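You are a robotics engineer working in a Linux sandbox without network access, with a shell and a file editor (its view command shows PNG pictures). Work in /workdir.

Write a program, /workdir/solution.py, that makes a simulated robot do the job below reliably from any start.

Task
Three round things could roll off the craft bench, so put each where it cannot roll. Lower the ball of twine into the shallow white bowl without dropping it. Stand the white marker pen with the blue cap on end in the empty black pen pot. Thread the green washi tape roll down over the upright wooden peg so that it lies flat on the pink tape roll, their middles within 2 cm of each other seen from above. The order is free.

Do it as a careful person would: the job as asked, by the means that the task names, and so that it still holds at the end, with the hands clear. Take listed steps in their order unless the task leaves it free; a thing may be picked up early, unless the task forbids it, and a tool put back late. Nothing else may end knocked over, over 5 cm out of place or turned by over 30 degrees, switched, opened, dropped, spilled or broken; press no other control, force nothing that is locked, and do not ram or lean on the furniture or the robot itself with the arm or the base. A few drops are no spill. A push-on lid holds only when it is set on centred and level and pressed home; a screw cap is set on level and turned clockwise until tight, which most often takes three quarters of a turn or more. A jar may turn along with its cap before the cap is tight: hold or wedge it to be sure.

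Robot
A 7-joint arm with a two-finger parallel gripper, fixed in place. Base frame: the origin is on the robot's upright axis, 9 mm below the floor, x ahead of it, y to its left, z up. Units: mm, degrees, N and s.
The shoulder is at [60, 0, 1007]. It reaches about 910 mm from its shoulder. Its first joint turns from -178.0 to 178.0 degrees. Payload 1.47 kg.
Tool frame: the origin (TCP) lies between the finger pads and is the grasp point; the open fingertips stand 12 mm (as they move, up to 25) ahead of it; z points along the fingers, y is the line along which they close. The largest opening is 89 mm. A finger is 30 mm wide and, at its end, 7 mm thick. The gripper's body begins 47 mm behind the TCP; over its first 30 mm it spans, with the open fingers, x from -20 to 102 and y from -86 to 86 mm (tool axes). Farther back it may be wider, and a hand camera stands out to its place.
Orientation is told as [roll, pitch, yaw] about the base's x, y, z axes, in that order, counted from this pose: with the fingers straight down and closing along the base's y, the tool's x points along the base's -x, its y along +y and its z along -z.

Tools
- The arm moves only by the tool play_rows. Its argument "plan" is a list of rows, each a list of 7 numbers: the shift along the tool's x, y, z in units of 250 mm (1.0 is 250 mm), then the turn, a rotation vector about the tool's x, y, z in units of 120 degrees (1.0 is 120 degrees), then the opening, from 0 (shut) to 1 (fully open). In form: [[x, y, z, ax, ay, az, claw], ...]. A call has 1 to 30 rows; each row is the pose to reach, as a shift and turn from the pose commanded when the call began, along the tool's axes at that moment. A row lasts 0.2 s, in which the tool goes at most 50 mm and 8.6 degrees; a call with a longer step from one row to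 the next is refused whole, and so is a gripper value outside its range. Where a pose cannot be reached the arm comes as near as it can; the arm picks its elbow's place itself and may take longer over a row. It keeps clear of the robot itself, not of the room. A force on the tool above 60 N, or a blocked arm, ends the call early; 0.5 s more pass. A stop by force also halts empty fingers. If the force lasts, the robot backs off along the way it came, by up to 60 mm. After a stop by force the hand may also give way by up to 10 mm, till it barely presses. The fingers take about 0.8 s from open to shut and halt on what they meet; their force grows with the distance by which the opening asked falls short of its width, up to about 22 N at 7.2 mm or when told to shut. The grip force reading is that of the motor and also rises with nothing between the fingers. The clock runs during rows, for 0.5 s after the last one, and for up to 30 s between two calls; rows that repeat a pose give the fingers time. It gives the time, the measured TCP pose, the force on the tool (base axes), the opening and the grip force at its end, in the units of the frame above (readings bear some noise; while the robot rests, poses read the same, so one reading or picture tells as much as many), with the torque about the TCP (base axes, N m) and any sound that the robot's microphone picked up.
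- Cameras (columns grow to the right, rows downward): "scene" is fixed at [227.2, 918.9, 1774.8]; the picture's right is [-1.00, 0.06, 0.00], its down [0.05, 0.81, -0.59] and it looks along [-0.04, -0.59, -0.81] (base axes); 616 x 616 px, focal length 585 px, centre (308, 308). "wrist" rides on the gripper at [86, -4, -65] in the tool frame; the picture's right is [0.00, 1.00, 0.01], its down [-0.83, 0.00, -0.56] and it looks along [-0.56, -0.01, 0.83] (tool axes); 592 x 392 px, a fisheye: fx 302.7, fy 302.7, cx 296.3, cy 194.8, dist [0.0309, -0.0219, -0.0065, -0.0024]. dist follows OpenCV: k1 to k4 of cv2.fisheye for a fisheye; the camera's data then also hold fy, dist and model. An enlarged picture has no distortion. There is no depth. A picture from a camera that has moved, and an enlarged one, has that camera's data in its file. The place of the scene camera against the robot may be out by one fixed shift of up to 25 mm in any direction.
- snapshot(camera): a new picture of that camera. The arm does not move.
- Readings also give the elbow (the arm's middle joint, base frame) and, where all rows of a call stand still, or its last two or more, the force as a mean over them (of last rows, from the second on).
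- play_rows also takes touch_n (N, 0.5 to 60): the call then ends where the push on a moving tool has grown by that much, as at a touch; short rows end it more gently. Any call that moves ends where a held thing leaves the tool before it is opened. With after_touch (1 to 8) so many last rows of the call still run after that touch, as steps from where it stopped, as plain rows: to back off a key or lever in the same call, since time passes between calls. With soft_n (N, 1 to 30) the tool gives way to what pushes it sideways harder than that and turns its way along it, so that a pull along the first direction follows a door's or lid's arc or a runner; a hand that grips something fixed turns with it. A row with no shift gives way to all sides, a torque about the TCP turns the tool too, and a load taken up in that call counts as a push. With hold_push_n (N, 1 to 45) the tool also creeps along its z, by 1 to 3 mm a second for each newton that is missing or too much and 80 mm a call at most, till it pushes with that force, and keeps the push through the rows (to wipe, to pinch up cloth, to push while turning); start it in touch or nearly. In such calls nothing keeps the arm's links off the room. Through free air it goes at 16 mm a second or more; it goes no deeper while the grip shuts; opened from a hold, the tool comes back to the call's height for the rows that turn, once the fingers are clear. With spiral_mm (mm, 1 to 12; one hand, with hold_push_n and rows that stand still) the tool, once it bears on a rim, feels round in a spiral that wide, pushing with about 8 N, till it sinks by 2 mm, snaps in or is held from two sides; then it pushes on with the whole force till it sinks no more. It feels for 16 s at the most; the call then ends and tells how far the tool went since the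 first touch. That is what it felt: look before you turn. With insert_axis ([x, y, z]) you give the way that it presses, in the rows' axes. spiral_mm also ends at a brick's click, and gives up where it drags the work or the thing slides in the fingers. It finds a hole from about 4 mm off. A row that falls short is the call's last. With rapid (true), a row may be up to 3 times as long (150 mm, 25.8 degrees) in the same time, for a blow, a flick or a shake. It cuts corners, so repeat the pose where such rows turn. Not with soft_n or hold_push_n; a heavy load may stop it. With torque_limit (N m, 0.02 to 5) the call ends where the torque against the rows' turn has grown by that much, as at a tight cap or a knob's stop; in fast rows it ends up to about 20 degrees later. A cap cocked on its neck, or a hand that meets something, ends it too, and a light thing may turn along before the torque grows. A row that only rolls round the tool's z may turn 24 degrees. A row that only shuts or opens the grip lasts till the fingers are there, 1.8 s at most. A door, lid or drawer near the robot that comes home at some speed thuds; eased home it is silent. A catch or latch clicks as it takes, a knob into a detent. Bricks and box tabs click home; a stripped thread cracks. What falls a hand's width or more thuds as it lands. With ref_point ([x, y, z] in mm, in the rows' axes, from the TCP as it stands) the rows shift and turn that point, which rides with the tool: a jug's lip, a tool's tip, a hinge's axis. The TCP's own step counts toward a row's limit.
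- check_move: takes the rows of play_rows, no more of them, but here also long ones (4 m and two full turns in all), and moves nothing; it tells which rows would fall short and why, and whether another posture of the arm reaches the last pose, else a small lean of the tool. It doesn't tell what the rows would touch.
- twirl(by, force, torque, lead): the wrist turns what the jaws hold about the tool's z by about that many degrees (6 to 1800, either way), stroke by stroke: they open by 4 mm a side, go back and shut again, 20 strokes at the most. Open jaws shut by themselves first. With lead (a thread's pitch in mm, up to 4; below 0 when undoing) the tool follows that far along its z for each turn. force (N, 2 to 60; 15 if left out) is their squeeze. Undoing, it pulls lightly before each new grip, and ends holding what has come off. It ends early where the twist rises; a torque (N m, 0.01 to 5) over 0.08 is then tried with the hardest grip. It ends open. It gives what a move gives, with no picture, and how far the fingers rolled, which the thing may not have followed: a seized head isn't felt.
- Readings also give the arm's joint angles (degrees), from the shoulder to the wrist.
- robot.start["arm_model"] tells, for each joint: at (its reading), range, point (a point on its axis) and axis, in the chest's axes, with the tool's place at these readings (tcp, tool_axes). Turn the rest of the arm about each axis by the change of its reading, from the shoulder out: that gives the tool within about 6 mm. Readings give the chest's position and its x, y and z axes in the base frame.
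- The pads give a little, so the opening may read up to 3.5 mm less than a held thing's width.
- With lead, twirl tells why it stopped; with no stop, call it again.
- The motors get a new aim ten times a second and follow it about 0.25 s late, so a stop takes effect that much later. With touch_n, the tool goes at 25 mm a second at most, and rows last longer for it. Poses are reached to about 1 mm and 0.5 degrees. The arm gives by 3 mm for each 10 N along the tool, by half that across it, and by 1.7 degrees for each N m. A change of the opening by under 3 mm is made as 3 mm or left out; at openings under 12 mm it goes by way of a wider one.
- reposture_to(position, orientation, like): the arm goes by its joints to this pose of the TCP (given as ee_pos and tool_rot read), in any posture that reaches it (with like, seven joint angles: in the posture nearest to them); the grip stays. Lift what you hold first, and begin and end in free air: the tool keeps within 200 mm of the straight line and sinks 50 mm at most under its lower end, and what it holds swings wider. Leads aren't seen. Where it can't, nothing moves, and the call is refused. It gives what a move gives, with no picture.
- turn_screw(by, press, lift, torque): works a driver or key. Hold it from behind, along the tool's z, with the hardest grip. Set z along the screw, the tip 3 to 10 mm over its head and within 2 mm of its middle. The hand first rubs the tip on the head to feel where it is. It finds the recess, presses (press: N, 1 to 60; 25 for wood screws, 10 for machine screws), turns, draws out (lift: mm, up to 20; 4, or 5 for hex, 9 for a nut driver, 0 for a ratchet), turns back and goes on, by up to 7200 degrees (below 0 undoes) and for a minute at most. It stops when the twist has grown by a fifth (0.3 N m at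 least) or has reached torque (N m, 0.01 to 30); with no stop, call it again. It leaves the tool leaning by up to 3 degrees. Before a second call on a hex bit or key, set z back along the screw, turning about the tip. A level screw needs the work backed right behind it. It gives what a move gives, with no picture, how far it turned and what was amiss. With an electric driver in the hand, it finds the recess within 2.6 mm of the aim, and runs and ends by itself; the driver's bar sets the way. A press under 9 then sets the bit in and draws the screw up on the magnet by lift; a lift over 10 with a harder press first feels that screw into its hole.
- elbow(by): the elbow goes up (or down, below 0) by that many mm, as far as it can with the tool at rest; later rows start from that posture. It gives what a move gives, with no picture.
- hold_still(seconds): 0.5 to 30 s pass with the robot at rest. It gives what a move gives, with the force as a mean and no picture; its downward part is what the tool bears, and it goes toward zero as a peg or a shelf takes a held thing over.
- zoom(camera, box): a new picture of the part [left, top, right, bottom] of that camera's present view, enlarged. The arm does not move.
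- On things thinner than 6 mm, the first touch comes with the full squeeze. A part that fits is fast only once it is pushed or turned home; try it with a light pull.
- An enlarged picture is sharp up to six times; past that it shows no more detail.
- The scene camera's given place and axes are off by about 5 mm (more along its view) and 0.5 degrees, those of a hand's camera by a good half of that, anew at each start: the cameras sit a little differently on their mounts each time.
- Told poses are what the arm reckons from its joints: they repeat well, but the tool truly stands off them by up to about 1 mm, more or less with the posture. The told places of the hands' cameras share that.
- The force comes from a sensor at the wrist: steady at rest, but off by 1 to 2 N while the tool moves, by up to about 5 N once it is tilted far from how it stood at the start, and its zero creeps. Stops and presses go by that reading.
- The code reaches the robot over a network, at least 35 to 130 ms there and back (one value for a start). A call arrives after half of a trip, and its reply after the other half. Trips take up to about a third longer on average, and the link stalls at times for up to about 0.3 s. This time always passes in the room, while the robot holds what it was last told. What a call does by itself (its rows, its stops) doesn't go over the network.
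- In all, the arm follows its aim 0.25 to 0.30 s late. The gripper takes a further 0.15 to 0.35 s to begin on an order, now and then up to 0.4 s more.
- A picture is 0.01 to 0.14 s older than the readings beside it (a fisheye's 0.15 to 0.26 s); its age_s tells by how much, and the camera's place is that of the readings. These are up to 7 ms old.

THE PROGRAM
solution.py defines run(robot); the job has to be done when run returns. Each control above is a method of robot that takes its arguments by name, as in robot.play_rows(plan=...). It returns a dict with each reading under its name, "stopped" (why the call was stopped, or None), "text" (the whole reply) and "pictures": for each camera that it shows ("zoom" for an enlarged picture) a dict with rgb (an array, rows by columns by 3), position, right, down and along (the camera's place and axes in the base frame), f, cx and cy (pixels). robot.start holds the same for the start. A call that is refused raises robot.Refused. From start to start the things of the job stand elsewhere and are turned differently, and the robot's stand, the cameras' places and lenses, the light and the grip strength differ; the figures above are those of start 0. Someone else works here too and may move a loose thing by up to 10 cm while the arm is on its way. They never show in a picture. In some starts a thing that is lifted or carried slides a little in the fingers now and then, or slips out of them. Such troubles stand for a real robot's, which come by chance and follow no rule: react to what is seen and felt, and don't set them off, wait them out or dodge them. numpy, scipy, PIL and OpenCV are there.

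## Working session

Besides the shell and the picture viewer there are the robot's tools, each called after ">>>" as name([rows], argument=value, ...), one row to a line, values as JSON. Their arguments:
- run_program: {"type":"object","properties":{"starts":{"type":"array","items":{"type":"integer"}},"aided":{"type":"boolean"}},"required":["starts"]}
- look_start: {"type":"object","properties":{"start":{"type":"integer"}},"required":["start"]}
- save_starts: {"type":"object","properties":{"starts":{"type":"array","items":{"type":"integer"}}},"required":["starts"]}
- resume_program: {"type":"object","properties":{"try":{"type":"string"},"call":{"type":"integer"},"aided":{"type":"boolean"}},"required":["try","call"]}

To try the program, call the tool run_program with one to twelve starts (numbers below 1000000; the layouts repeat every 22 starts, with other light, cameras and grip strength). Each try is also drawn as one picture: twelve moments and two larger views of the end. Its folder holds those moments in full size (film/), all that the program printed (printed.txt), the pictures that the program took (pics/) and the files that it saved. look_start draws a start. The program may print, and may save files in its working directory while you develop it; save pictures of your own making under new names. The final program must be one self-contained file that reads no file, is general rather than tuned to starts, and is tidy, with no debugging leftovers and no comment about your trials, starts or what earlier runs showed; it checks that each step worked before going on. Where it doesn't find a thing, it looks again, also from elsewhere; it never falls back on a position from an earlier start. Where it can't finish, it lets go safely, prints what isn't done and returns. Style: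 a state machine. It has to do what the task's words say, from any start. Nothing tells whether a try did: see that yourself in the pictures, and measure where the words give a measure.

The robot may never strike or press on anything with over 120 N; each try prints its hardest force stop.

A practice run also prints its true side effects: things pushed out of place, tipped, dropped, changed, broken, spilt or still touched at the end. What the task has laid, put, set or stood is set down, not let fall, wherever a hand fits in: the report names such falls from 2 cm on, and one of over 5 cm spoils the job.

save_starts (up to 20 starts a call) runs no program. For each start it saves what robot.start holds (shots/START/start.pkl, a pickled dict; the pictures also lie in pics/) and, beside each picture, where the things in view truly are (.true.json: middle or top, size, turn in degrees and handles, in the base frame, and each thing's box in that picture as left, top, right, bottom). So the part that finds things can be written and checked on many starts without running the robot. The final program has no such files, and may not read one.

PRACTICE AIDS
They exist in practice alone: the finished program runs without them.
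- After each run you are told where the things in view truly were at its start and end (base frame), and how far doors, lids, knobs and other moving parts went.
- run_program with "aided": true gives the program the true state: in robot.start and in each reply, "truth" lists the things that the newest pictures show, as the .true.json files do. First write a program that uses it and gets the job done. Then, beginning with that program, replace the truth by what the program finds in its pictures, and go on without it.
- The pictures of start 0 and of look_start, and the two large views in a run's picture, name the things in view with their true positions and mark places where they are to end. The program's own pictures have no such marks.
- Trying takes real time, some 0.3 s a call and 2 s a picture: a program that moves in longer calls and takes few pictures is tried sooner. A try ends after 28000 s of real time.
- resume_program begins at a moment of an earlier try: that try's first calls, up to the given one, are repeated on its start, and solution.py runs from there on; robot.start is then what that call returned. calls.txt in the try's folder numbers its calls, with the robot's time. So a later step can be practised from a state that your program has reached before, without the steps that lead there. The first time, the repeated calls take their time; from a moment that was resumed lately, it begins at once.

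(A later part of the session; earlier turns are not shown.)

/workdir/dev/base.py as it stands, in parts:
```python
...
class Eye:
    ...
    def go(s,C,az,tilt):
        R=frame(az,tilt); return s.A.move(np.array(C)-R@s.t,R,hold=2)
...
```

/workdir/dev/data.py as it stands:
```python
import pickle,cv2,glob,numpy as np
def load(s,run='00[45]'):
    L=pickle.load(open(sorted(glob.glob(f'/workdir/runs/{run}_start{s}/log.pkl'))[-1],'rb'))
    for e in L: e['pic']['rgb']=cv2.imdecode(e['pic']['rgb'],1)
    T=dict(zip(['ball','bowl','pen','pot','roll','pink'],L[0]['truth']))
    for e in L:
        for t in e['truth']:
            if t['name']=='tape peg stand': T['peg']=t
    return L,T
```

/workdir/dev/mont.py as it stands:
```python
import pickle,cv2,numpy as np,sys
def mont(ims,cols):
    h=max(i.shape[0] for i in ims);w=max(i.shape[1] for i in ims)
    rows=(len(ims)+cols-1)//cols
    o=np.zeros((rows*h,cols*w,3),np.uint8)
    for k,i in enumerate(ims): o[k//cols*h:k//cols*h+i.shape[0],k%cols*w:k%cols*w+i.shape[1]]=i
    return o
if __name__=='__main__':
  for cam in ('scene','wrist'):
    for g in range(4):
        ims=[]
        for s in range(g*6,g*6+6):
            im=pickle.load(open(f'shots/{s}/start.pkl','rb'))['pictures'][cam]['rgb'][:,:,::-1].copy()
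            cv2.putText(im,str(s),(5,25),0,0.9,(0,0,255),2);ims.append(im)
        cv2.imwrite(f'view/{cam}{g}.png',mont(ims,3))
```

>>> run_program(starts=[11,12,13,14,15,16,17,18,19,20,21], aided=true)

```text
start 11: the program ran to its end; ended at 40 s after 38 calls; force stops 0; side effects: none; picture: runs/005_start11/film.png
truly, at the start (base frame, mm): ball of twine middle [591.0, 300.0, 826.0], turned -76.0 degrees; bead dish middle [729.0, 102.0, 809.0], turned 152.0 degrees; marker pen middle [412.0, 235.0, 799.0], turned -45.0 degrees; pen pot middle [326.0, 685.0, 838.0], turned -169.0 degrees; washi tape roll middle [260.0, 491.0, 798.0], turned -13.0 degrees; washi tape roll middle [422.0, 557.0, 810.0], turned 15.0 degrees; blue blending brush middle [735.0, 269.0, 831.0], turned -14.0 degrees; end of the washi roll middle [682.0, 341.0, 798.0], turned -52.0 degrees
truly, at the end (base frame, mm): ball of twine middle [591.0, 300.0, 826.0], turned -76.0 degrees; bead dish middle [729.0, 102.0, 809.0], turned 152.0 degrees; marker pen middle [412.0, 235.0, 799.0], turned -45.0 degrees; pen pot middle [326.0, 685.0, 838.0], turned -169.0 degrees; washi tape roll middle [260.0, 491.0, 798.0], turned -13.0 degrees; washi tape roll middle [422.0, 557.0, 810.0], turned 15.0 degrees; blue blending brush middle [735.0, 269.0, 831.0], turned -14.0 degrees; red blending brush middle [815.0, 230.0, 831.0], turned -46.0 degrees; end of the washi roll middle [682.0, 341.0, 798.0], turned -52.0 degrees; washi tape roll middle [690.0, 367.0, 798.0], turned -52.0 degrees; green card middle [888.0, 158.0, 791.0], turned -55.0 degrees; green blending brush middle [809.0, 329.0, 831.0], turned -23.0 degrees; washi tape strip middle [796.0, 416.0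, 809.0], turned -41.0 degrees; folded card front middle [992.0, 28.0, 820.0], turned to 31.0 degrees (shut 0.0, open 180.0)
truly, parts that move: blue ink pad lid turns from 0 (shut) to 178 (open) degrees: -0 at the start, -0 to -0 on the way, -0 at the end; red ink pad lid turns from 0 (shut) to 178 (open) degrees: -0 at the start, -0 to -0 on the way, -0 at the end; folded card front turns from 0 (shut) to 180 (open) degrees: 31 at the start, 31 to 31 on the way, 31 at the end

start 12: the program ran to its end; ended at 43 s after 38 calls; force stops 0; side effects: none; picture: runs/005_start12/film.png
truly, at the start (base frame, mm): ball of twine middle [582.0, 297.0, 768.0], turned 1.0 degrees; bead dish middle [685.0, 64.0, 753.0], turned -157.0 degrees; marker pen middle [286.0, 412.0, 745.0], turned -19.0 degrees; pen pot middle [242.0, 707.0, 783.0], turned -23.0 degrees; washi tape roll middle [493.0, 417.0, 743.0], turned 176.0 degrees; washi tape roll middle [426.0, 501.0, 754.0], turned 119.0 degrees; tape peg stand middle [428.0, 497.0, 791.0], turned -31.0 degrees
truly, at the end (base frame, mm): ball of twine middle [582.0, 297.0, 768.0], turned 1.0 degrees; bead dish middle [685.0, 64.0, 753.0], turned -157.0 degrees; marker pen middle [286.0, 412.0, 745.0], turned -19.0 degrees; pen pot middle [242.0, 707.0, 783.0], turned -23.0 degrees; washi tape roll middle [493.0, 417.0, 743.0], turned 176.0 degrees; washi tape roll middle [426.0, 501.0, 754.0], turned 119.0 degrees; red blending brush middle [725.0, 180.0, 773.0], turned -43.0 degrees; blue blending brush middle [694.0, 241.0, 773.0], turned -44.0 degrees; end of the washi roll middle [673.0, 326.0, 743.0], turned -49.0 degrees; washi tape roll middle [680.0, 351.0, 743.0], turned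 -49.0 degrees; green card middle [868.0, 168.0, 736.0], turned -52.0 degrees; green blending brush middle [842.0, 286.0, 773.0], turned -77.0 degrees; washi tape strip middle [790.0, 371.0, 753.0], turned -17.0 degrees
truly, parts that move: blue ink pad lid turns from 0 (shut) to 178 (open) degrees: -0 at the start, -0 to -0 on the way, -0 at the end; red ink pad lid turns from 0 (shut) to 178 (open) degrees: -0 at the start, -0 to -0 on the way, -0 at the end; tape runner cover turns from 0 (shut) to 150 (open) degrees: 0 at the start, 0 to 0 on the way, 0 at the end; folded card front turns from 0 (shut) to 180 (open) degrees: 31 at the start, 31 to 31 on the way, 31 at the end

start 13: the program ran to its end; ended at 43 s after 38 calls; force stops 0; side effects: none; picture: runs/005_start13/film.png
truly, at the start (base frame, mm): ball of twine middle [566.0, 234.0, 758.0], turned 147.0 degrees; bead dish middle [685.0, 155.0, 743.0], turned 64.0 degrees; marker pen middle [424.0, 392.0, 736.0], turned -4.0 degrees; pen pot middle [289.0, 581.0, 776.0], turned 10.0 degrees; washi tape roll middle [430.0, 628.0, 734.0], turned 101.0 degrees; washi tape roll middle [437.0, 544.0, 746.0], turned -28.0 degrees
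truly, at the end (base frame, mm): ball of twine middle [566.0, 234.0, 758.0], turned 147.0 degrees; bead dish middle [685.0, 155.0, 743.0], turned 64.0 degrees; marker pen middle [424.0, 392.0, 736.0], turned -4.0 degrees; pen pot middle [289.0, 581.0, 776.0], turned 10.0 degrees; washi tape roll middle [430.0, 628.0, 734.0], turned 101.0 degrees; washi tape roll middle [437.0, 544.0, 746.0], turned -28.0 degrees; tape peg stand middle [436.0, 538.0, 785.0], turned -48.0 degrees; white card middle [541.0, 665.0, 728.0], turned -48.0 degrees; damask stencil middle [613.0, 585.0, 728.0], turned -67.0 degrees
truly, parts that move: folded card front turns from 0 (shut) to 180 (open) degrees: 31 at the start, 31 to 31 on the way, 31 at the end; blue ink pad lid turns from 0 (shut) to 178 (open) degrees: -0 at the start, -0 to -0 on the way, -0 at the end; red ink pad lid turns from 0 (shut) to 178 (open) degrees: -0 at the start, -0 to -0 on the way, -0 at the end

start 14: the program ran to its end; ended at 39 s after 38 calls; force stops 0; side effects: none; picture: runs/005_start14/film.png
truly, at the start (base frame, mm): ball of twine middle [654.0, 165.0, 789.0], turned 115.0 degrees; bead dish middle [749.0, 68.0, 774.0], turned -49.0 degrees; marker pen middle [326.0, 356.0, 766.0], turned -38.0 degrees; pen pot middle [206.0, 518.0, 803.0], turned 46.0 degrees; washi tape roll middle [452.0, 313.0, 765.0], turned -78.0 degrees; washi tape roll middle [341.0, 525.0, 777.0], turned -177.0 degrees; tape peg stand middle [346.0, 525.0, 821.0], turned -55.0 degrees
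truly, at the end (base frame, mm): ball of twine middle [654.0, 165.0, 789.0], turned 115.0 degrees; bead dish middle [749.0, 68.0, 774.0], turned -49.0 degrees; marker pen middle [326.0, 356.0, 766.0], turned -38.0 degrees; pen pot middle [206.0, 518.0, 803.0], turned 46.0 degrees; washi tape roll middle [452.0, 313.0, 765.0], turned -78.0 degrees; washi tape roll middle [341.0, 525.0, 777.0], turned -177.0 degrees; tape peg stand middle [346.0, 525.0, 821.0], turned -55.0 degrees; white card middle [417.0, 664.0, 758.0], turned -39.0 degrees; damask stencil middle [505.0, 593.0, 758.0], turned -58.0 degrees
truly, parts that move: folded card front turns from 0 (shut) to 180 (open) degrees: 31 at the start, 31 to 31 on the way, 31 at the end; blue ink pad lid turns from 0 (shut) to 178 (open) degrees: -0 at the start, -0 to -0 on the way, -0 at the end

start 15: the program ran to its end; ended at 40 s after 38 calls; force stops 0; side effects: none; picture: runs/005_start15/film.png
truly, at the start (base frame, mm): ball of twine middle [592.0, 225.0, 861.0], turned -11.0 degrees; bead dish middle [525.0, 53.0, 844.0], turned -150.0 degrees; marker pen middle [424.0, 283.0, 835.0], turned -87.0 degrees; pen pot middle [159.0, 640.0, 875.0], turned 54.0 degrees; washi tape roll middle [276.0, 307.0, 834.0], turned -74.0 degrees; washi tape roll middle [384.0, 481.0, 846.0], turned -106.0 degrees; tape peg stand middle [383.0, 479.0, 891.0], turned -45.0 degrees
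truly, at the end (base frame, mm): ball of twine middle [592.0, 225.0, 861.0], turned -11.0 degrees; bead dish middle [525.0, 53.0, 844.0], turned -150.0 degrees; marker pen middle [424.0, 283.0, 835.0], turned -87.0 degrees; pen pot middle [159.0, 640.0, 875.0], turned 54.0 degrees; washi tape roll middle [276.0, 307.0, 834.0], turned -74.0 degrees; washi tape roll middle [384.0, 481.0, 846.0], turned -106.0 degrees; tape peg stand middle [383.0, 479.0, 891.0], turned -45.0 degrees; white card middle [488.0, 621.0, 826.0], turned -48.0 degrees; blue ink pad lid middle [381.0, 823.0, 862.0], turned to -0.0 degrees (shut 0.0, open 178.0); blue ink pad middle [385.0, 823.0, 855.0], turned 89.0 degrees; red ink pad lid middle [385.0, 821.0, 843.0], turned to -0.0 degrees (shut 0.0, open 178.0); red ink pad middle [385.0, 821.0, 833.0], turned 91.0 degrees
truly, parts that move: blue ink pad lid turns from 0 (shut) to 178 (open) degrees: -0 at the start, -0 to -0 on the way, -0 at the end; red ink pad lid turns from 0 (shut) to 178 (open) degrees: -0 at the start, -0 to -0 on the way, -0 at the end

start 16: the program ran to its end; ended at 43 s after 38 calls; force stops 0; side effects: none; picture: runs/005_start16/film.png
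truly, at the start (base frame, mm): ball of twine middle [473.0, 483.0, 746.0], turned 64.0 degrees; bead dish middle [632.0, 146.0, 732.0], turned 102.0 degrees; marker pen middle [410.0, 356.0, 725.0], turned -172.0 degrees; pen pot middle [128.0, 581.0, 764.0], turned 128.0 degrees; washi tape roll middle [277.0, 503.0, 723.0], turned 21.0 degrees; washi tape roll middle [347.0, 568.0, 734.0], turned -138.0 degrees; red blending brush middle [697.0, 281.0, 752.0], turned -46.0 degrees; end of the washi roll middle [627.0, 418.0, 723.0], turned -41.0 degrees; washi tape roll middle [630.0, 442.0, 723.0], turned -41.0 degrees; blue blending brush middle [741.0, 401.0, 752.0], turned -27.0 degrees
truly, at the end (base frame, mm): ball of twine middle [473.0, 483.0, 746.0], turned 64.0 degrees; bead dish middle [632.0, 146.0, 732.0], turned 102.0 degrees; marker pen middle [410.0, 356.0, 725.0], turned -172.0 degrees; pen pot middle [128.0, 581.0, 764.0], turned 128.0 degrees; washi tape roll middle [277.0, 503.0, 723.0], turned 21.0 degrees; washi tape roll middle [347.0, 568.0, 734.0], turned -138.0 degrees; red blending brush middle [697.0, 281.0, 752.0], turned -46.0 degrees; end of the washi roll middle [627.0, 418.0, 723.0], turned -41.0 degrees; washi tape roll middle [630.0, 442.0, 723.0], turned -41.0 degrees; blue blending brush middle [741.0, 401.0, 752.0], turned -27.0 degrees; green card middle [841.0, 290.0, 716.0], turned -44.0 degrees
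truly, parts that move: blue ink pad lid turns from 0 (shut) to 178 (open) degrees: -0 at the start, -0 to -0 on the way, -0 at the end; red ink pad lid turns from 0 (shut) to 178 (open) degrees: -0 at the start, -0 to -0 on the way, -0 at the end; folded card front turns from 0 (shut) to 180 (open) degrees: 31 at the start, 31 to 31 on the way, 31 at the end

start 17: the program ran to its end; ended at 44 s after 38 calls; force stops 0; side effects: none; picture: runs/005_start17/film.png
truly, at the start (base frame, mm): ball of twine middle [384.0, 380.0, 874.0], turned -40.0 degrees; bead dish middle [797.0, 72.0, 856.0], turned 86.0 degrees; marker pen middle [207.0, 520.0, 845.0], turned -168.0 degrees; pen pot middle [24.0, 730.0, 886.0], turned -20.0 degrees; washi tape roll middle [534.0, 337.0, 844.0], turned 44.0 degrees; washi tape roll middle [328.0, 627.0, 857.0], turned 154.0 degrees
truly, at the end (base frame, mm): ball of twine middle [384.0, 380.0, 874.0], turned -40.0 degrees; bead dish middle [797.0, 72.0, 856.0], turned 86.0 degrees; marker pen middle [207.0, 520.0, 845.0], turned -168.0 degrees; pen pot middle [24.0, 730.0, 886.0], turned -20.0 degrees; washi tape roll middle [534.0, 337.0, 844.0], turned 44.0 degrees; washi tape roll middle [328.0, 627.0, 857.0], turned 154.0 degrees; red blending brush middle [734.0, 329.0, 879.0], turned -23.0 degrees; blue blending brush middle [674.0, 390.0, 879.0], turned 4.0 degrees; green blending brush middle [789.0, 376.0, 879.0], turned -50.0 degrees; green card middle [897.0, 301.0, 837.0], turned -44.0 degrees; folded card front middle [1028.0, 187.0, 867.0], turned to 31.0 degrees (shut 0.0, open 180.0); end of the washi roll middle [649.0, 450.0, 845.0], turned -41.0 degrees; folded card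 middle [1035.0, 181.0, 837.0], turned -39.0 degrees
truly, parts that move: blue ink pad lid turns from 0 (shut) to 178 (open) degrees: -0 at the start, -0 to -0 on the way, -0 at the end; red ink pad lid turns from 0 (shut) to 178 (open) degrees: -0 at the start, -0 to -0 on the way, -0 at the end; folded card front turns from 0 (shut) to 180 (open) degrees: 31 at the start, 31 to 31 on the way, 31 at the end

start 18: the program ran to its end; ended at 44 s after 38 calls; force stops 0; side effects: none; picture: runs/005_start18/film.png
truly, at the start (base frame, mm): ball of twine middle [474.0, 485.0, 787.0], turned 160.0 degrees; bead dish middle [695.0, 177.0, 772.0], turned -21.0 degrees; marker pen middle [285.0, 493.0, 763.0], turned 81.0 degrees; pen pot middle [-8.0, 815.0, 800.0], turned -71.0 degrees; washi tape roll middle [323.0, 386.0, 762.0], turned 154.0 degrees; washi tape roll middle [282.0, 635.0, 774.0], turned 28.0 degrees
truly, at the end (base frame, mm): ball of twine middle [474.0, 485.0, 787.0], turned 160.0 degrees; bead dish middle [695.0, 177.0, 772.0], turned -21.0 degrees; marker pen middle [285.0, 493.0, 763.0], turned 81.0 degrees; pen pot middle [-8.0, 815.0, 800.0], turned -71.0 degrees; washi tape roll middle [323.0, 386.0, 762.0], turned 154.0 degrees; washi tape roll middle [282.0, 635.0, 774.0], turned 28.0 degrees; red blending brush middle [697.0, 354.0, 794.0], turned -18.0 degrees; blue blending brush middle [669.0, 469.0, 794.0], turned 8.0 degrees; green card middle [813.0, 354.0, 755.0], turned -43.0 degrees; green blending brush middle [753.0, 441.0, 794.0], turned -70.0 degrees; end of the washi roll middle [586.0, 486.0, 763.0], turned -40.0 degrees; washi tape roll middle [589.0, 512.0, 762.0], turned -40.0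 degrees; folded card front middle [934.0, 251.0, 783.0], turned to 31.0 degrees (shut 0.0, open 180.0); folded card middle [940.0, 246.0, 755.0], turned -38.0 degrees
truly, parts that move: blue ink pad lid turns from 0 (shut) to 178 (open) degrees: -0 at the start, -0 to -0 on the way, -0 at the end; red ink pad lid turns from 0 (shut) to 178 (open) degrees: -0 at the start, -0 to -0 on the way, -0 at the end; folded card front turns from 0 (shut) to 180 (open) degrees: 31 at the start, 31 to 31 on the way, 31 at the end

start 19: the program ran to its end; ended at 42 s after 38 calls; force stops 0; side effects: none; picture: runs/005_start19/film.png
truly, at the start (base frame, mm): ball of twine middle [548.0, 250.0, 864.0], turned -161.0 degrees; bead dish middle [709.0, 120.0, 846.0], turned 70.0 degrees; marker pen middle [564.0, 448.0, 836.0], turned -43.0 degrees; pen pot middle [307.0, 690.0, 877.0], turned -179.0 degrees; washi tape roll middle [269.0, 498.0, 835.0], turned 20.0 degrees; washi tape roll middle [383.0, 594.0, 848.0], turned -73.0 degrees
truly, at the end (base frame, mm): ball of twine middle [548.0, 250.0, 864.0], turned -161.0 degrees; bead dish middle [709.0, 120.0, 846.0], turned 70.0 degrees; marker pen middle [564.0, 448.0, 836.0], turned -43.0 degrees; pen pot middle [307.0, 690.0, 877.0], turned -179.0 degrees; washi tape roll middle [269.0, 498.0, 835.0], turned 20.0 degrees; washi tape roll middle [383.0, 594.0, 848.0], turned -73.0 degrees; red blending brush middle [807.0, 274.0, 868.0], turned 1.0 degrees; blue blending brush middle [745.0, 355.0, 868.0], turned -55.0 degrees; end of the washi roll middle [689.0, 410.0, 835.0], turned -44.0 degrees; washi tape roll middle [694.0, 437.0, 835.0], turned -44.0 degrees; green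 card middle [926.0, 251.0, 827.0], turned -47.0 degrees
truly, parts that move: blue ink pad lid turns from 0 (shut) to 178 (open) degrees: -0 at the start, -0 to -0 on the way, -0 at the end; red ink pad lid turns from 0 (shut) to 178 (open) degrees: -0 at the start, -0 to -0 on the way, -0 at the end; folded card front turns from 0 (shut) to 180 (open) degrees: 31 at the start, 31 to 31 on the way, 31 at the end

start 20: the program ran to its end; ended at 43 s after 38 calls; force stops 0; side effects: none; picture: runs/005_start20/film.png
truly, at the start (base frame, mm): ball of twine middle [611.0, 140.0, 751.0], turned -30.0 degrees; bead dish middle [760.0, 26.0, 735.0], turned -76.0 degrees; marker pen middle [460.0, 371.0, 725.0], turned -102.0 degrees; pen pot middle [263.0, 659.0, 760.0], turned -57.0 degrees; washi tape roll middle [568.0, 413.0, 725.0], turned -71.0 degrees; washi tape roll middle [437.0, 537.0, 736.0], turned 30.0 degrees; tape peg stand middle [438.0, 532.0, 778.0], turned -54.0 degrees
truly, at the end (base frame, mm): ball of twine middle [611.0, 140.0, 751.0], turned -30.0 degrees; bead dish middle [760.0, 26.0, 735.0], turned -76.0 degrees; marker pen middle [460.0, 371.0, 725.0], turned -102.0 degrees; pen pot middle [263.0, 659.0, 760.0], turned -57.0 degrees; washi tape roll middle [568.0, 413.0, 725.0], turned -71.0 degrees; washi tape roll middle [437.0, 537.0, 736.0], turned 30.0 degrees; tape peg stand middle [438.0, 532.0, 778.0], turned -54.0 degrees; blue ink pad lid middle [368.0, 837.0, 750.0], turned to -0.0 degrees (shut 0.0, open 178.0); blue ink pad middle [371.0, 835.0, 743.0], turned 53.0 degrees; red ink pad lid middle [370.0, 833.0, 733.0], turned to -0.0 degrees (shut 0.0, open 178.0); red ink pad middle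 [370.0, 833.0, 724.0], turned 56.0 degrees; white card middle [539.0, 658.0, 718.0], turned -45.0 degrees; damask stencil middle [615.0, 582.0, 718.0], turned -64.0 degrees
truly, parts that move: folded card front turns from 0 (shut) to 180 (open) degrees: 31 at the start, 31 to 31 on the way, 31 at the end; blue ink pad lid turns from 0 (shut) to 178 (open) degrees: -0 at the start, -0 to -0 on the way, -0 at the end; red ink pad lid turns from 0 (shut) to 178 (open) degrees: -0 at the start, -0 to -0 on the way, -0 at the end

start 21: the program ran to its end; ended at 43 s after 38 calls; force stops 0; side effects: none; picture: runs/005_start21/film.png
truly, at the start (base frame, mm): ball of twine middle [394.0, 349.0, 770.0], turned -159.0 degrees; bead dish middle [690.0, 98.0, 755.0], turned -168.0 degrees; marker pen middle [205.0, 449.0, 747.0], turned -144.0 degrees; pen pot middle [76.0, 542.0, 784.0], turned 66.0 degrees; washi tape roll middle [311.0, 394.0, 746.0], turned -32.0 degrees; washi tape roll middle [262.0, 591.0, 757.0], turned 153.0 degrees
truly, at the end (base frame, mm): ball of twine middle [394.0, 349.0, 770.0], turned -159.0 degrees; bead dish middle [690.0, 98.0, 755.0], turned -168.0 degrees; marker pen middle [205.0, 449.0, 747.0], turned -144.0 degrees; pen pot middle [76.0, 542.0, 784.0], turned 66.0 degrees; washi tape roll middle [311.0, 394.0, 746.0], turned -32.0 degrees; washi tape roll middle [262.0, 591.0, 757.0], turned 153.0 degrees; tape peg stand middle [265.0, 589.0, 794.0], turned -27.0 degrees
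truly, parts that move: folded card front turns from 0 (shut) to 180 (open) degrees: 31 at the start, 31 to 31 on the way, 31 at the end; blue ink pad lid turns from 0 (shut) to 178 (open) degrees: -0 at the start, -0 to -0 on the way, -0 at the end; red ink pad lid turns from 0 (shut) to 178 (open) degrees: -0 at the start, -0 to -0 on the way, -0 at the end
```

```bash
cd /workdir; cat > dev/c1.py <<'E'
import sys; sys.path.insert(0,'dev')
from data import *; from mont import mont
from scipy import ndimage as ndi
np.set_printoptions(precision=2,suppress=True,linewidth=200)
def proj(c,P):
    d=np.atleast_2d(P)-c['position']; z=d@c['along']
    return np.stack([c['cx']+c['f']*(d@c['right'])/z,c['cy']+c['f']*(d@c['down'])/z],1)
def ring(c,r,z,n=60):
    a=np.linspace(0,2*np.pi,n,endpoint=False); return np.stack([c[0]+r*np.cos(a),c[1]+r*np.sin(a),0*a+z],1)
S={}
crops=[];fing=[]
for s in range(22):
    L,T=load(s); V={e['label']:e['pic'] for e in L}; tz=T['ball']['foot_top_z'][0]
    def col(v,P):
        im=np.log(cv2.GaussianBlur(v['rgb'],(0,0),1.5).astype(float)+8); uv=proj(v,P)
        l=np.stack([ndi.map_coordinates(im[...,k],uv.T[::-1],order=1,mode='nearest') for k in range(3)],1)
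        return np.median(np.stack([l.mean(1),l[:,0]-l[:,1],l[:,1]-l[:,2]],1),0)
    def add(n,v,t,P):
        w=col(v,ring(t['centre'],95,tz)); S.setdefault(n,[]).append(col(v,P)-w)
        if n=='green': S.setdefault('white',[]).append(w)
    t=T['roll']; add('green',V['roll_top'],t,ring(t['centre'],.43*t['size'][0],t['foot_top_z'][1]))
    t=T['pink']; add('pink',V['peg_top'],t,ring(t['centre'],.43*t['size'][0],t['foot_top_z'][1])); add('wood',V['peg_top'],t,ring(t['centre'],.68*t['size'][0],t['foot_top_z'][0]))
    t=T['ball']; add('ball',V['ball_top'],t,ring(t['centre'],.35*t['size'][0],t['foot_top_z'][1]))
    t=T['bowl']; add('bowl',V['bowl_top'],t,ring(t['centre'],.3*t['size'][0],t['centre'][2])); add('bowlrim',V['bowl_top'],t,ring(t['centre'],.45*t['size'][0],t['foot_top_z'][1]))
    t=T['pot']; add('pot',V['pot_top'],t,ring(t['centre'],.2*t['size'][0],tz))
    t=T['pen']; a=np.radians(t['yaw']); c=np.array(t['centre'])+.33*t['size'][0]*np.array([np.cos(a),np.sin(a),0]); add('cap',V['pen_top'],t,ring(c,4,tz+15)); add('barrel',V['pen_top'],t,ring(t['centre'],4,tz+15))
    if s in (3,13,16):
        for n in ('ball_side','bowl_side','pen_top','pot_side','roll_side','peg_side'): crops.append(cv2.resize(V[n]['rgb'][116:476,116:476,::-1],(300,300)))
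    if s in (2,3,5,12,14,20):
        es=[e for e in L if e['label']=='survey']; im=np.max([e['pic']['rgb'] for e in es],0)
        fing.append(im[330:,:,::-1])
for n in S: a=np.array(S[n]); print(n.ljust(8),'min',a.min(0),'med',np.median(a,0),'max',a.max(0))
cv2.imwrite('view/a.png',np.vstack([mont(crops,6),cv2.resize(mont(fing,3),(1800,530))]))
E
python3 dev/c1.py
```

```text
green    min [-0.73 -0.46  0.04] med [-0.56 -0.33  0.36] max [-0.4  0.   0.5]
white    min [ 4.88 -0.07 -0.1 ] med [ 5.23  0.01 -0.  ] max [5.48 0.1  0.05]
pink     min [-0.57  0.17 -0.16] med [-0.31  0.37 -0.07] max [-0.15  0.42  0.32]
wood     min [-0.57  0.15  0.22] med [-0.4   0.17  0.29] max [-0.28  0.22  0.35]
ball     min [-0.52  0.09  0.17] med [-0.39  0.11  0.22] max [-0.24  0.13  0.26]
bowl     min [-0.27  0.01  0.02] med [-0.02  0.02  0.04] max [0.19 0.03 0.05]
bowlrim  min [-0.15  0.    0.02] med [0.01 0.02 0.04] max [0.12 0.03 0.05]
pot      min [-1.37  0.02  0.01] med [-1.26  0.03  0.03] max [-1.1   0.05  0.06]
cap      min [-1.11 -0.4  -0.57] med [-0.83 -0.32 -0.48] max [-0.59 -0.15 -0.29]
barrel   min [-0.35 -0.01  0.01] med [-0.05  0.01  0.03] max [0.26 0.02 0.05]
```

View /workdir/view/a.png

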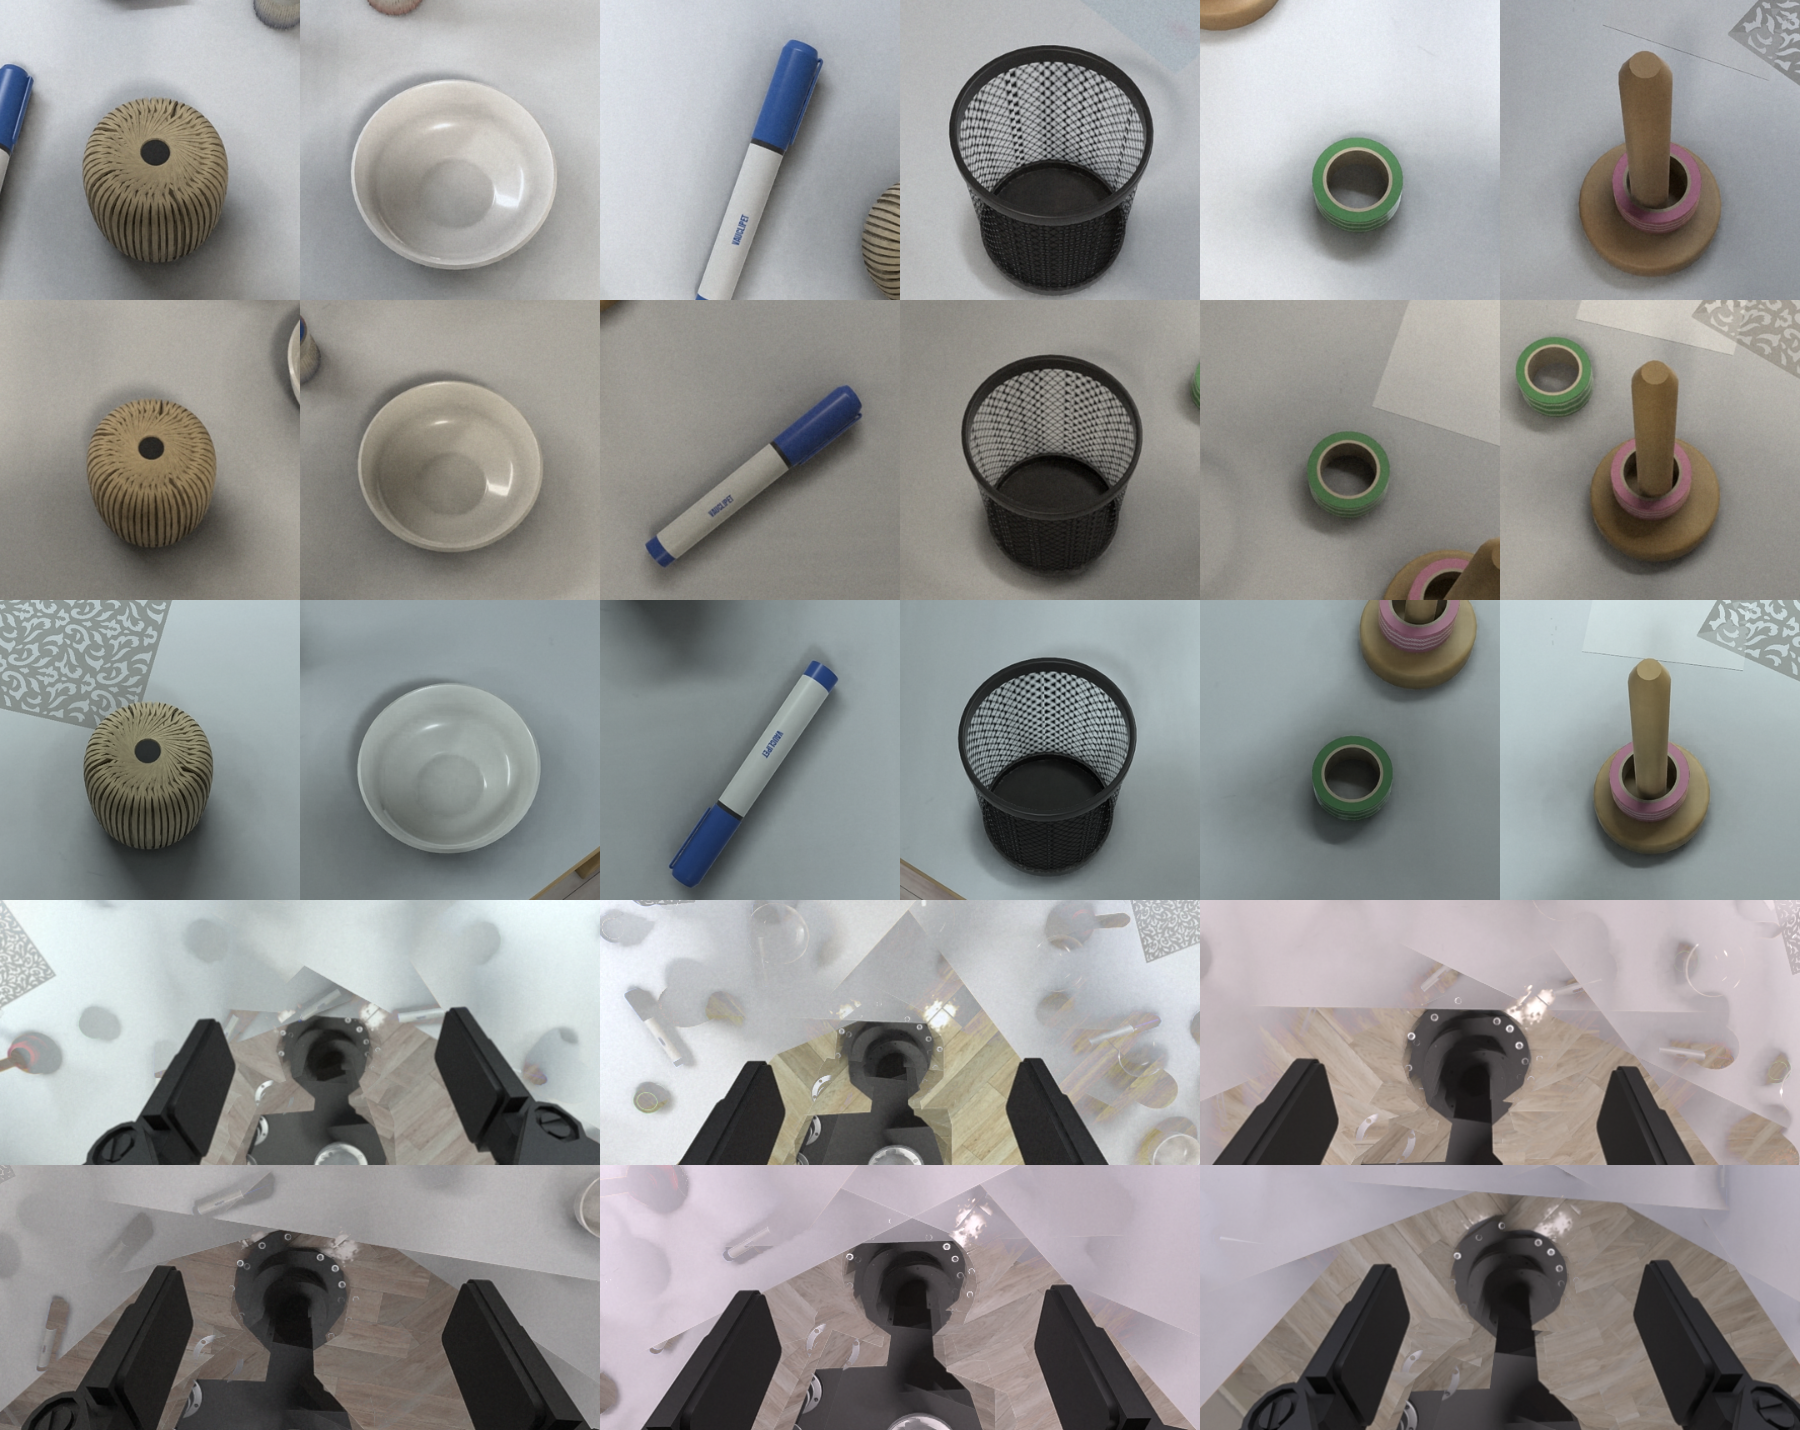

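```bash
cd /workdir; mkdir -p parts; cat > parts/p1.py <<'E'
"""Put the twine in the bowl, the marker in the pen pot and the green tape roll on the peg.

Things are found and measured by fitting their outlines in enlarged pictures of the hand camera.
A state machine then takes each thing, carries it, sets it down by touch and checks the result.
Lengths are in mm and angles in degrees.
"""
from dataclasses import dataclass, replace
from itertools import product

import cv2
import numpy as np
from scipy import ndimage
from scipy.spatial import cKDTree
from scipy.spatial.transform import Rotation

# ---------------------------------------------------------------- geometry

UP = np.array([0.0, 0.0, 1.0])
TOOL_DOWN = np.diag([-1.0, 1.0, -1.0])
SHOULDER = np.array([60.0, 0.0, 0.0])
FULL_OPENING = 89.0
FINGER_HALF_WIDTH = 15.0


def sin(degrees):
    return np.sin(np.radians(degrees))


def cos(degrees):
    return np.cos(np.radians(degrees))


def wrap(degrees):
    return (degrees + 180.0) % 360.0 - 180.0


def unit(v):
    return v / np.maximum(np.linalg.norm(v, axis=-1, keepdims=True), 1e-9)


def heading(azimuth):
    return np.array([cos(azimuth), sin(azimuth), 0.0])


def azimuth_of(v):
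    return float(np.degrees(np.arctan2(v[1], v[0])))


def bearing(point):
    """The direction in which a point lies from the shoulder."""
    return azimuth_of(point - SHOULDER)


def apart(a, b):
    """The distance between two points, seen from above."""
    return float(np.hypot(a[0] - b[0], a[1] - b[1]))


def at_height(point, z):
    return np.array([point[0], point[1], z], float)


def turn(vector):
    return Rotation.from_rotvec(vector, degrees=True).as_matrix()


def frame(azimuth, tilt):
    """Axes with a level y, whose z leans from straight down toward the azimuth by tilt."""
    z = heading(azimuth) * sin(tilt) - UP * cos(tilt)
    x = heading(azimuth) * cos(tilt) + UP * sin(tilt)
    return np.column_stack([x, np.cross(z, x), z])


def revolve(*profile, count=40):
    """Points on rings about z, one ring for each (radius, height)."""
    a = np.arange(count) * 360.0 / count
    return np.vstack([np.column_stack([r * cos(a), r * sin(a), np.full(count, float(h))])
                      for r, h in profile])


def corners(xs, ys, zs):
    return np.array(list(product(xs, ys, zs)), float)


def fingertip(opening):
    """How far the fingertips stand ahead of the TCP; they swing on parallel links."""
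    return float(np.sqrt(54.7 ** 2 - (opening / 2 - 9.5) ** 2) - 30.0)


def jaw_parts(opening):
    """Convex pieces of the two fingers and their links, in tool axes."""
    y, z = opening / 2, fingertip(opening)
    plate = corners((-16, 16), (y, y + 7), (z - 40, z))
    back = corners((-8, 8), (y + 5, y + 14), (z - 50, z - 8))
    outline = [(y + 2, z - 42), (y + 17, z - 42), (y + 42, z - 78), (y + 40, z - 86), (16, -52)]
    links = np.array([(x, a, b) for x in (-13, 13) for a, b in outline])
    return [part * [1, side, 1] for side in (-1, 1) for part in (plate, back, links)]


E
cat > parts/p2.py <<'E'
# ---------------------------------------------------------------- pictures

def ramp(values, low, high):
    return np.clip((values - low) / (high - low), 0, 1).astype(np.float32)


def colour_layers(rgb):
    """How strongly each pixel shows each colour, with the bench top taken as white."""
    log = np.log(cv2.GaussianBlur(rgb.astype(np.float32), (0, 0), 0.9) + 8)
    light, red, yellow = log.mean(2), log[..., 0] - log[..., 1], log[..., 1] - log[..., 2]
    r, y, l = (cv2.blur(a, (5, 5))[::3, ::3].ravel() for a in (red, yellow, light))
    bins = np.linspace(-0.25, 0.25, 51)
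    counts = np.histogram2d(r, y, (bins, bins), weights=np.exp(4 * (l - l.max())))[0]
    i, j = np.unravel_index(ndimage.gaussian_filter(counts, 1.2).argmax(), counts.shape)
    white = np.argsort(np.hypot(r - bins[i] - 0.005, y - bins[j] - 0.005))[:len(r) // 8]
    red, yellow = red - np.median(r[white]), yellow - np.median(y[white])
    light = light - np.median(l[white])
    vivid = np.hypot(red, yellow)
    layers = {
        "light": light,
        "dark": ramp(-light, 0.35, 1.05),
        "vivid": ramp(vivid, 0.08, 0.2),
        "green": ramp(np.minimum(-red, yellow), 0.04, 0.2),
        "blue": ramp(np.minimum(-yellow, 0.25 - 2 * red), 0.08, 0.32),
        "pink": ramp(np.minimum(red - yellow, 1.5 * red), 0.08, 0.3) * ramp(-red, -0.8, -0.6),
        "tan": ramp(np.minimum(yellow, 2.5 * red + 0.03), 0.05, 0.19),
        "china": np.clip(6 * (red + yellow), -0.8, 0.8) * ramp(-vivid, -0.2, -0.1) + 2 * light,
    }
    layers["black"] = layers["dark"] * ramp(-vivid, -0.35, -0.18)
    return layers


class View:
    """An undistorted picture with its camera's place; `free` marks what the hand doesn't cover."""

    def __init__(self, picture):
        self.rgb = np.asarray(picture["rgb"])
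        self.origin = np.array(picture["position"], float)
        self.axes = np.column_stack([picture["right"], picture["down"], picture["along"]])
        self.f = float(picture["f"])
        self.middle = np.array([picture["cx"], picture["cy"]], float) - 0.5
        self.layers = colour_layers(self.rgb)
        self.layers["free"] = np.ones(self.rgb.shape[:2], np.float32)

    def depth(self, points):
        return np.maximum((points - self.origin) @ self.axes[:, 2], 5.0)

    def project(self, points):
        across = (points - self.origin) @ self.axes[:, :2]
        return self.middle + self.f * across / self.depth(points)[..., None]

    def rays(self, pixels):
        across = (pixels - self.middle) / self.f
        return unit(across @ self.axes[:, :2].T + self.axes[:, 2])

    def sample(self, layer, pixels):
        grid = pixels.astype(np.float32).reshape(len(pixels), -1, 2)
        border = cv2.BORDER_CONSTANT if layer == "free" else cv2.BORDER_REPLICATE
        values = cv2.remap(self.layers[layer], grid, None, cv2.INTER_LINEAR, borderMode=border)
        return values.reshape(pixels.shape[:-1])

    def cover(self, points):
        """Mark the outline of a convex body as hidden."""
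        hull = cv2.convexHull(np.round(self.project(points)).astype(np.int32))
        cv2.fillConvexPoly(self.layers["free"], hull, 0.0)


def triangulate(first, second):
    """Points in space for the details that two views share."""
    sift = cv2.SIFT_create(contrastThreshold=0.02)
    (keys_a, codes_a), (keys_b, codes_b) = (
        sift.detectAndCompute(cv2.cvtColor(v.rgb, cv2.COLOR_RGB2GRAY), v.layers["free"].astype(np.uint8))
        for v in (first, second))
    if min(len(keys_a), len(keys_b)) < 2:
        return np.zeros((0, 3))
    matches = cv2.BFMatcher(crossCheck=True).match(codes_a, codes_b)
    a = first.rays(np.array([keys_a[m.queryIdx].pt for m in matches]) - 0.25)
    b = second.rays(np.array([keys_b[m.trainIdx].pt for m in matches]) - 0.25)
    base, normal = second.origin - first.origin, np.cross(a, b)
    reach = np.sum(np.cross(base, b) * normal, 1) / np.maximum(np.sum(normal ** 2, 1), 1e-9)
    good = (np.abs(unit(normal) @ base) < 5) & (reach > 200)
    return (first.origin + a * reach[:, None])[good]


def bench_points(points, ceiling):
    """Those of the points that lie on the best filled level well under the hand."""
    points = points[(points[:, 2] < ceiling - 150) & (points[:, 2] > ceiling - 650)]
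    if len(points) == 0:
        return points
    near = np.abs(points[:, 2, None] - points[:, 2]) < 4
    return points[near[near.sum(1).argmax()]]


# ---------------------------------------------------------------- things

@dataclass(frozen=True, eq=False)
class Kind:
    """A round thing's look. Shapes are in units of its radius and its length."""
    name: str
    radius: float       # a usual size, from which the search spreads
    length: float
    outlines: tuple     # convex pieces: (points, colour layer, 1 if the colour is inside, else -1)
    rings: tuple        # circles by which it is spotted from above: (radius, height, colour layer)
    stretch: float = 0.01   # how freely the length varies against the radius


TWINE = Kind("ball of twine", 35.5, 68.0,
             ((revolve((0.62, 0), (0.82, 0.07), (0.94, 0.22), (1, 0.5), (0.94, 0.78), (0.82, 0.93),
                       (0.62, 1)), "tan", 1),),
             ((1, 0.5, "tan"),))
BOWL = Kind("white bowl", 49.5, 35.0, ((revolve((1, 0.95)), "china", 1),), ((1, 0.95, "china"),))
PEN = Kind("marker pen", 9.0, 135.0,
           ((revolve((1, 0.645), (0.95, 0.96), (0.65, 1)), "blue", 1),
            (revolve((0.76, 0), (0.82, 0.055)), "blue", 1)),
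           ((1.2, 0.07, "blue"),))
POT = Kind("pen pot", 40.0, 98.0,
           ((revolve((0.97, 0), (1, 0.95), (1, 1)), "black", 1),),
           ((1, 1, "black"), (0.97, 0.03, "black")), 0.02)
ROLL = Kind("green tape roll", 22.0, 15.0,
            ((revolve((1, 0), (1, 1)), "green", 1), (revolve((0.72, 1)), "green", -1)),
            ((1, 0.7, "green"),))
PINK = Kind("pink tape roll", 22.0, 15.0, ((revolve((1, 0), (1, 1)), "pink", 1),), ((1, 1.5, "pink"),))
PEG = Kind("wooden peg", 8.5, 120.0, ((revolve((1, 0.25), (1, 0.93), (0.5, 1)), "tan", 1),), (), 0.15)


@dataclass(frozen=True, eq=False)
class Solid:
    """A thing in space: its own z runs from its foot along its length."""
    kind: Kind
    foot: np.ndarray
    axes: np.ndarray
    radius: float
    length: float
    score: float = 0.0

    @property
    def axis(self):
        return self.axes[:, 2]

    @property
    def centre(self):
        return self.foot + self.axis * self.length / 2

    @property
    def top(self):
        return self.foot + self.axis * self.length

    def place(self, shape):
        return self.foot + (shape * [self.radius, self.radius, self.length]) @ self.axes.T

    def changed(self, by):
        """Shifted (3), turned about its centre (2), scaled (1) and stretched (1), in its own axes."""
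        axes = self.axes @ turn([by[3], by[4], 0])
        foot = self.centre + self.axes @ by[:3] - axes[:, 2] * self.length / 2
        return replace(self, foot=foot, axes=axes, radius=self.radius * np.exp(by[5]),
                       length=self.length * np.exp(by[5] + by[6]))


def outline_edges(view, solid, outline, reach):
    """Points along one outline, their normals, the way to the nearest edge and its strength."""
    shape, layer, sign = outline
    pixels = view.project(solid.place(shape))
    hull = cv2.convexHull(pixels.astype(np.float32), returnPoints=False).ravel()
    hull = np.append(hull, hull[0])
    run = np.append(0, np.cumsum(np.linalg.norm(np.diff(pixels[hull], axis=0), axis=1)))
    count = int(np.clip(run[-1] / 3, 12, 160))
    stops = (np.arange(count) + 0.5) * run[-1] / count
    points = np.column_stack([np.interp(stops, run, shape[hull, k]) for k in range(3)])
    side = np.clip(np.searchsorted(run, stops), 1, len(hull) - 1)
    normals = unit(pixels[hull[side]] - pixels[hull[side - 1]])[:, ::-1] * [1, -1]
    spots = view.project(solid.place(points))
    normals *= np.sign(np.sum(normals * (spots - spots.mean(0))))
    size = float(np.median(view.depth(solid.place(points)))) / view.f
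    step = max(0.5, 0.15 / size, reach / size / 24)
    span = max(reach / size, 2.5)
    offsets = np.arange(-np.ceil(span / step) - 4, np.ceil(span / step) + 5) * step
    lines = spots[:, None] + normals[:, None] * offsets[:, None]
    slope = -sign * 5 * ndimage.gaussian_filter1d(view.sample(layer, lines), 2, axis=1, order=1)
    free = ndimage.minimum_filter1d(view.sample("free", lines), 9, axis=1) > 0.9
    slope *= free
    best = np.argmax(slope[:, 1:-1] * np.exp(-(offsets[1:-1] / span) ** 2), 1) + 1
    before, peak, after = (slope[np.arange(count), best + k] for k in (-1, 0, 1))
    refine = np.clip((after - before) / np.maximum(2 * (2 * peak - before - after), 1e-6), -1, 1)
    seen = free[:, len(offsets) // 2]
    way = (offsets[best] + refine * step) * size
    return points[seen], normals[seen] * size, way[seen], ramp(peak, 0.08, 0.25)[seen], size, count


def fit(solid, views, slack, reaches=(10, 6, 4, 2.5, 1.5, 1.5)):
    """Move a solid onto its edges in the views. `slack` tells how far each of its values may go.

    The score of the result is the share of its outline that lies on edges."""
    slack = np.asarray(slack, float)
    state, score = np.zeros(7), 0.0
    for reach in reaches:
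        now = solid.changed(state * slack)
        nudged = [solid.changed((state + 0.01 * e) * slack) for e in np.eye(7)]
        normal, pull, hits, total = np.eye(7), -state, 0.0, 0.0
        for view, outline in product(views, solid.kind.outlines):
            points, normals, way, strength, size, count = outline_edges(view, now, outline, reach)
            total += max(len(points), 0.4 * count)
            if len(points) == 0:
                continue
            spots = view.project(now.place(points))
            slopes = np.column_stack([np.sum((view.project(n.place(points)) - spots) * normals, 1) / 0.01
                                      for n in nudged])
            weights = strength / (1 + (way / max(0.5 * reach, size)) ** 2) ** 2 / (1 + size) ** 2
            normal += slopes.T @ (slopes * weights[:, None])
            pull = pull + slopes.T @ (way * weights)
            hits += np.sum(strength * (np.abs(way) < 0.5 + size + 0.02 * solid.radius))
        state = np.clip(state + np.linalg.solve(normal, pull), -4, 4)
        score = hits / total
    return replace(solid.changed(state * slack), score=float(score))


E
cat > dev/lib.py <<'E'
import sys,glob; sys.path.insert(0,'/workdir/dev')
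from data import load
from mont import mont
exec(''.join(open(f).read() for f in sorted(glob.glob('/workdir/parts/p*.py'))))
np.set_printoptions(precision=2,suppress=True,linewidth=200)
def mk(e,corr=np.zeros(3),cover=True):
    v=View(e['pic']); p,R=e['pose']; v.origin=v.origin+R@corr; v.label=e['label']
    if cover:
        for part in jaw_parts(e['opening'])+[corners((-24,24),(-52,52),(-47,-80))]: v.cover(p+part@R.T)
    return v
def draw(v,solids,crop=None):
    im=np.ascontiguousarray(v.rgb[:,:,::-1]).copy()
    for s in solids:
        for sh,l,sg in s.kind.outlines:
            h=cv2.convexHull((v.project(s.place(sh))*16).astype(np.int32)); cv2.polylines(im,[h],True,(0,0,255),1,cv2.LINE_AA,4)
    if crop:
        c=v.project(solids[0].centre); im=cv2.getRectSubPix(im,(crop,crop),(float(round(c[0]))+.5,float(round(c[1]))+.5))
    return im
E
cat > dev/c2.py <<'E'
from lib import *
import pickle
def fk(op,hw=16,th=7,tip=12,cr=4):
    y=op/2
    arc=[(s*(hw-cr+cr*cos(a)),tip-cr+cr*sin(a)) for s in(-1,1) for a in (0,30,60,90)]+[(-hw,tip-38),(hw,tip-38)]
    pl=np.array([(x,yy,z) for x,z in arc for yy in (y,y+th)])
    return Kind('f',1,1,tuple((pl*[1,s,1],'light',-1) for s in(-1,1)),())
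C={};ims=[]
for s in range(22):
    L,T=load(s); tz=T['ball']['foot_top_z'][0]
    es=[e for e in L if e['label']=='survey']; e=dict(es[2]); e['pic']=dict(e['pic'],rgb=np.max([x['pic']['rgb'] for x in es],0))
    v=mk(e,cover=False); p,R=e['pose']
    f=fit(Solid(fk(88.9),p,R,1,1),[v],[5,5,5,0,0,0,0])
    corr=-R.T@(f.foot-p); C[s]=corr
    if s in(12,14,17):
        big=dict(e); big['pic']=dict(e['pic'],rgb=cv2.resize(e['pic']['rgb'],None,fx=4,fy=4,interpolation=cv2.INTER_CUBIC),f=e['pic']['f']*4,cx=e['pic']['cx']*4,cy=e['pic']['cy']*4)
        vv=mk(big,cover=False); im=draw(vv,[f]); c=vv.project(p).astype(int); ims.append(im[c[1]-270:c[1]+130,c[0]-750:c[0]+750])
    out=[]
    for c in (np.zeros(3),corr):
        V=[mk(x,c) for x in L if x['label'] in('survey','wide0','wide1')]
        P=bench_points(np.vstack([triangulate(a,b) for a,b in zip(V[2:],V[3:])]),p[2]); W=bench_points(triangulate(V[0],V[1]),p[2])
        out+=[np.median(P[:,2])-tz,len(P),np.median(W[:,2])-tz,len(W)]
    print(s,corr,round(f.score,2),np.array(out),round(bearing(np.median(W,0))))
pickle.dump(C,open('dev/corr.pkl','wb'))
cv2.imwrite('view/a.png',mont(ims,1))
E
python3 dev/c2.py
```

```text
0 [ 0.98  1.17 -0.39] 0.82 [  0.98 377.     3.04  33.     0.98 379.     3.86  33.  ] 36
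1 [ 1.22  1.02 -1.75] 0.74 [ -1.15 306.    43.11  51.     0.85 306.    45.24  51.  ] 78
2 [-1.57 -1.28 -0.07] 0.84 [ -3.06 204.     3.71  67.    -1.59 224.     2.9   67.  ] 71
3 [-1.9   2.72  7.03] 0.81 [  6.59 259.    30.91  48.    -1.41 261.    23.82  48.  ] 37
4 [-1.82  3.28  7.21] 0.83 [  6.9  269.    36.22  35.    -1.46 269.    28.86  35.  ] 40
5 [-1.66  0.06  7.38] 0.89 [  8.47 293.     3.27  78.    -0.04 293.    -4.17  78.  ] 73
6 [-3.88  2.62  1.41] 0.96 [ -1.29 417.     4.32  96.    -1.09 419.     1.62  96.  ] 67
7 [-3.12 -0.04  3.42] 0.86 [  1.19 239.     3.22  49.    -1.53 239.    -1.15  49.  ] 49
8 [ 1.25  3.3  -1.28] 0.77 [ -3.11 428.    -0.25  72.    -1.83 422.     1.49  72.  ] 58
9 [-1.67  2.41  6.28] 0.87 [  6.97 238.     4.06  60.    -0.07 236.    -2.57  60.  ] 50
10 [ 0.14 -1.46  2.87] 0.79 [  3.11 402.     4.08  73.    -0.64 402.     1.54  73.  ] 62
11 [-4.7  -1.9   3.04] 0.57 [  1.43 294.     4.29  82.    -0.25 295.    -0.19  82.  ] 50
12 [0.09 0.62 5.08] 0.9 [  7.83 210.     2.74  80.     1.22 210.    -1.49  80.  ] 49
13 [-2.68  1.29  1.64] 0.57 [  6.14 240.     5.14  61.     5.34 241.     2.59  61.  ] 53
14 [-7.58  4.62  7.13] 0.9 [  4.12 256.     8.85  83.    -0.71 263.    -0.36  83.  ] 64
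15 [-1.12  1.4  -1.28] 0.68 [ -2.73 263.    -4.18  42.    -0.59 264.    -3.56  42.  ] 57
16 [ 1.03 -1.89  3.15] 0.82 [  5.11 221.    20.43  50.     1.   222.    17.77  50.  ] 23
17 [-3.2   0.93  4.13] 0.79 [  4.9  219.     3.8   47.     0.84 219.    -1.35  47.  ] 51
18 [-2.3   0.3   1.64] 0.82 [  1.37 169.     3.35  47.     0.17 169.     0.99  47.  ] 60
19 [-2.44  0.95  1.9 ] 0.78 [  0.52 259.    -5.05  93.    -1.24 259.    -7.8   93.  ] 63
20 [-3.3   0.54  0.81] 0.66 [  4.33 313.     7.28 126.     4.73 313.     5.36 126.  ] 57
21 [-2.74  0.36  0.  ] 0.74 [ -0.68 279.    -3.66  56.     0.42 277.    -4.87  57.  ] 48
```

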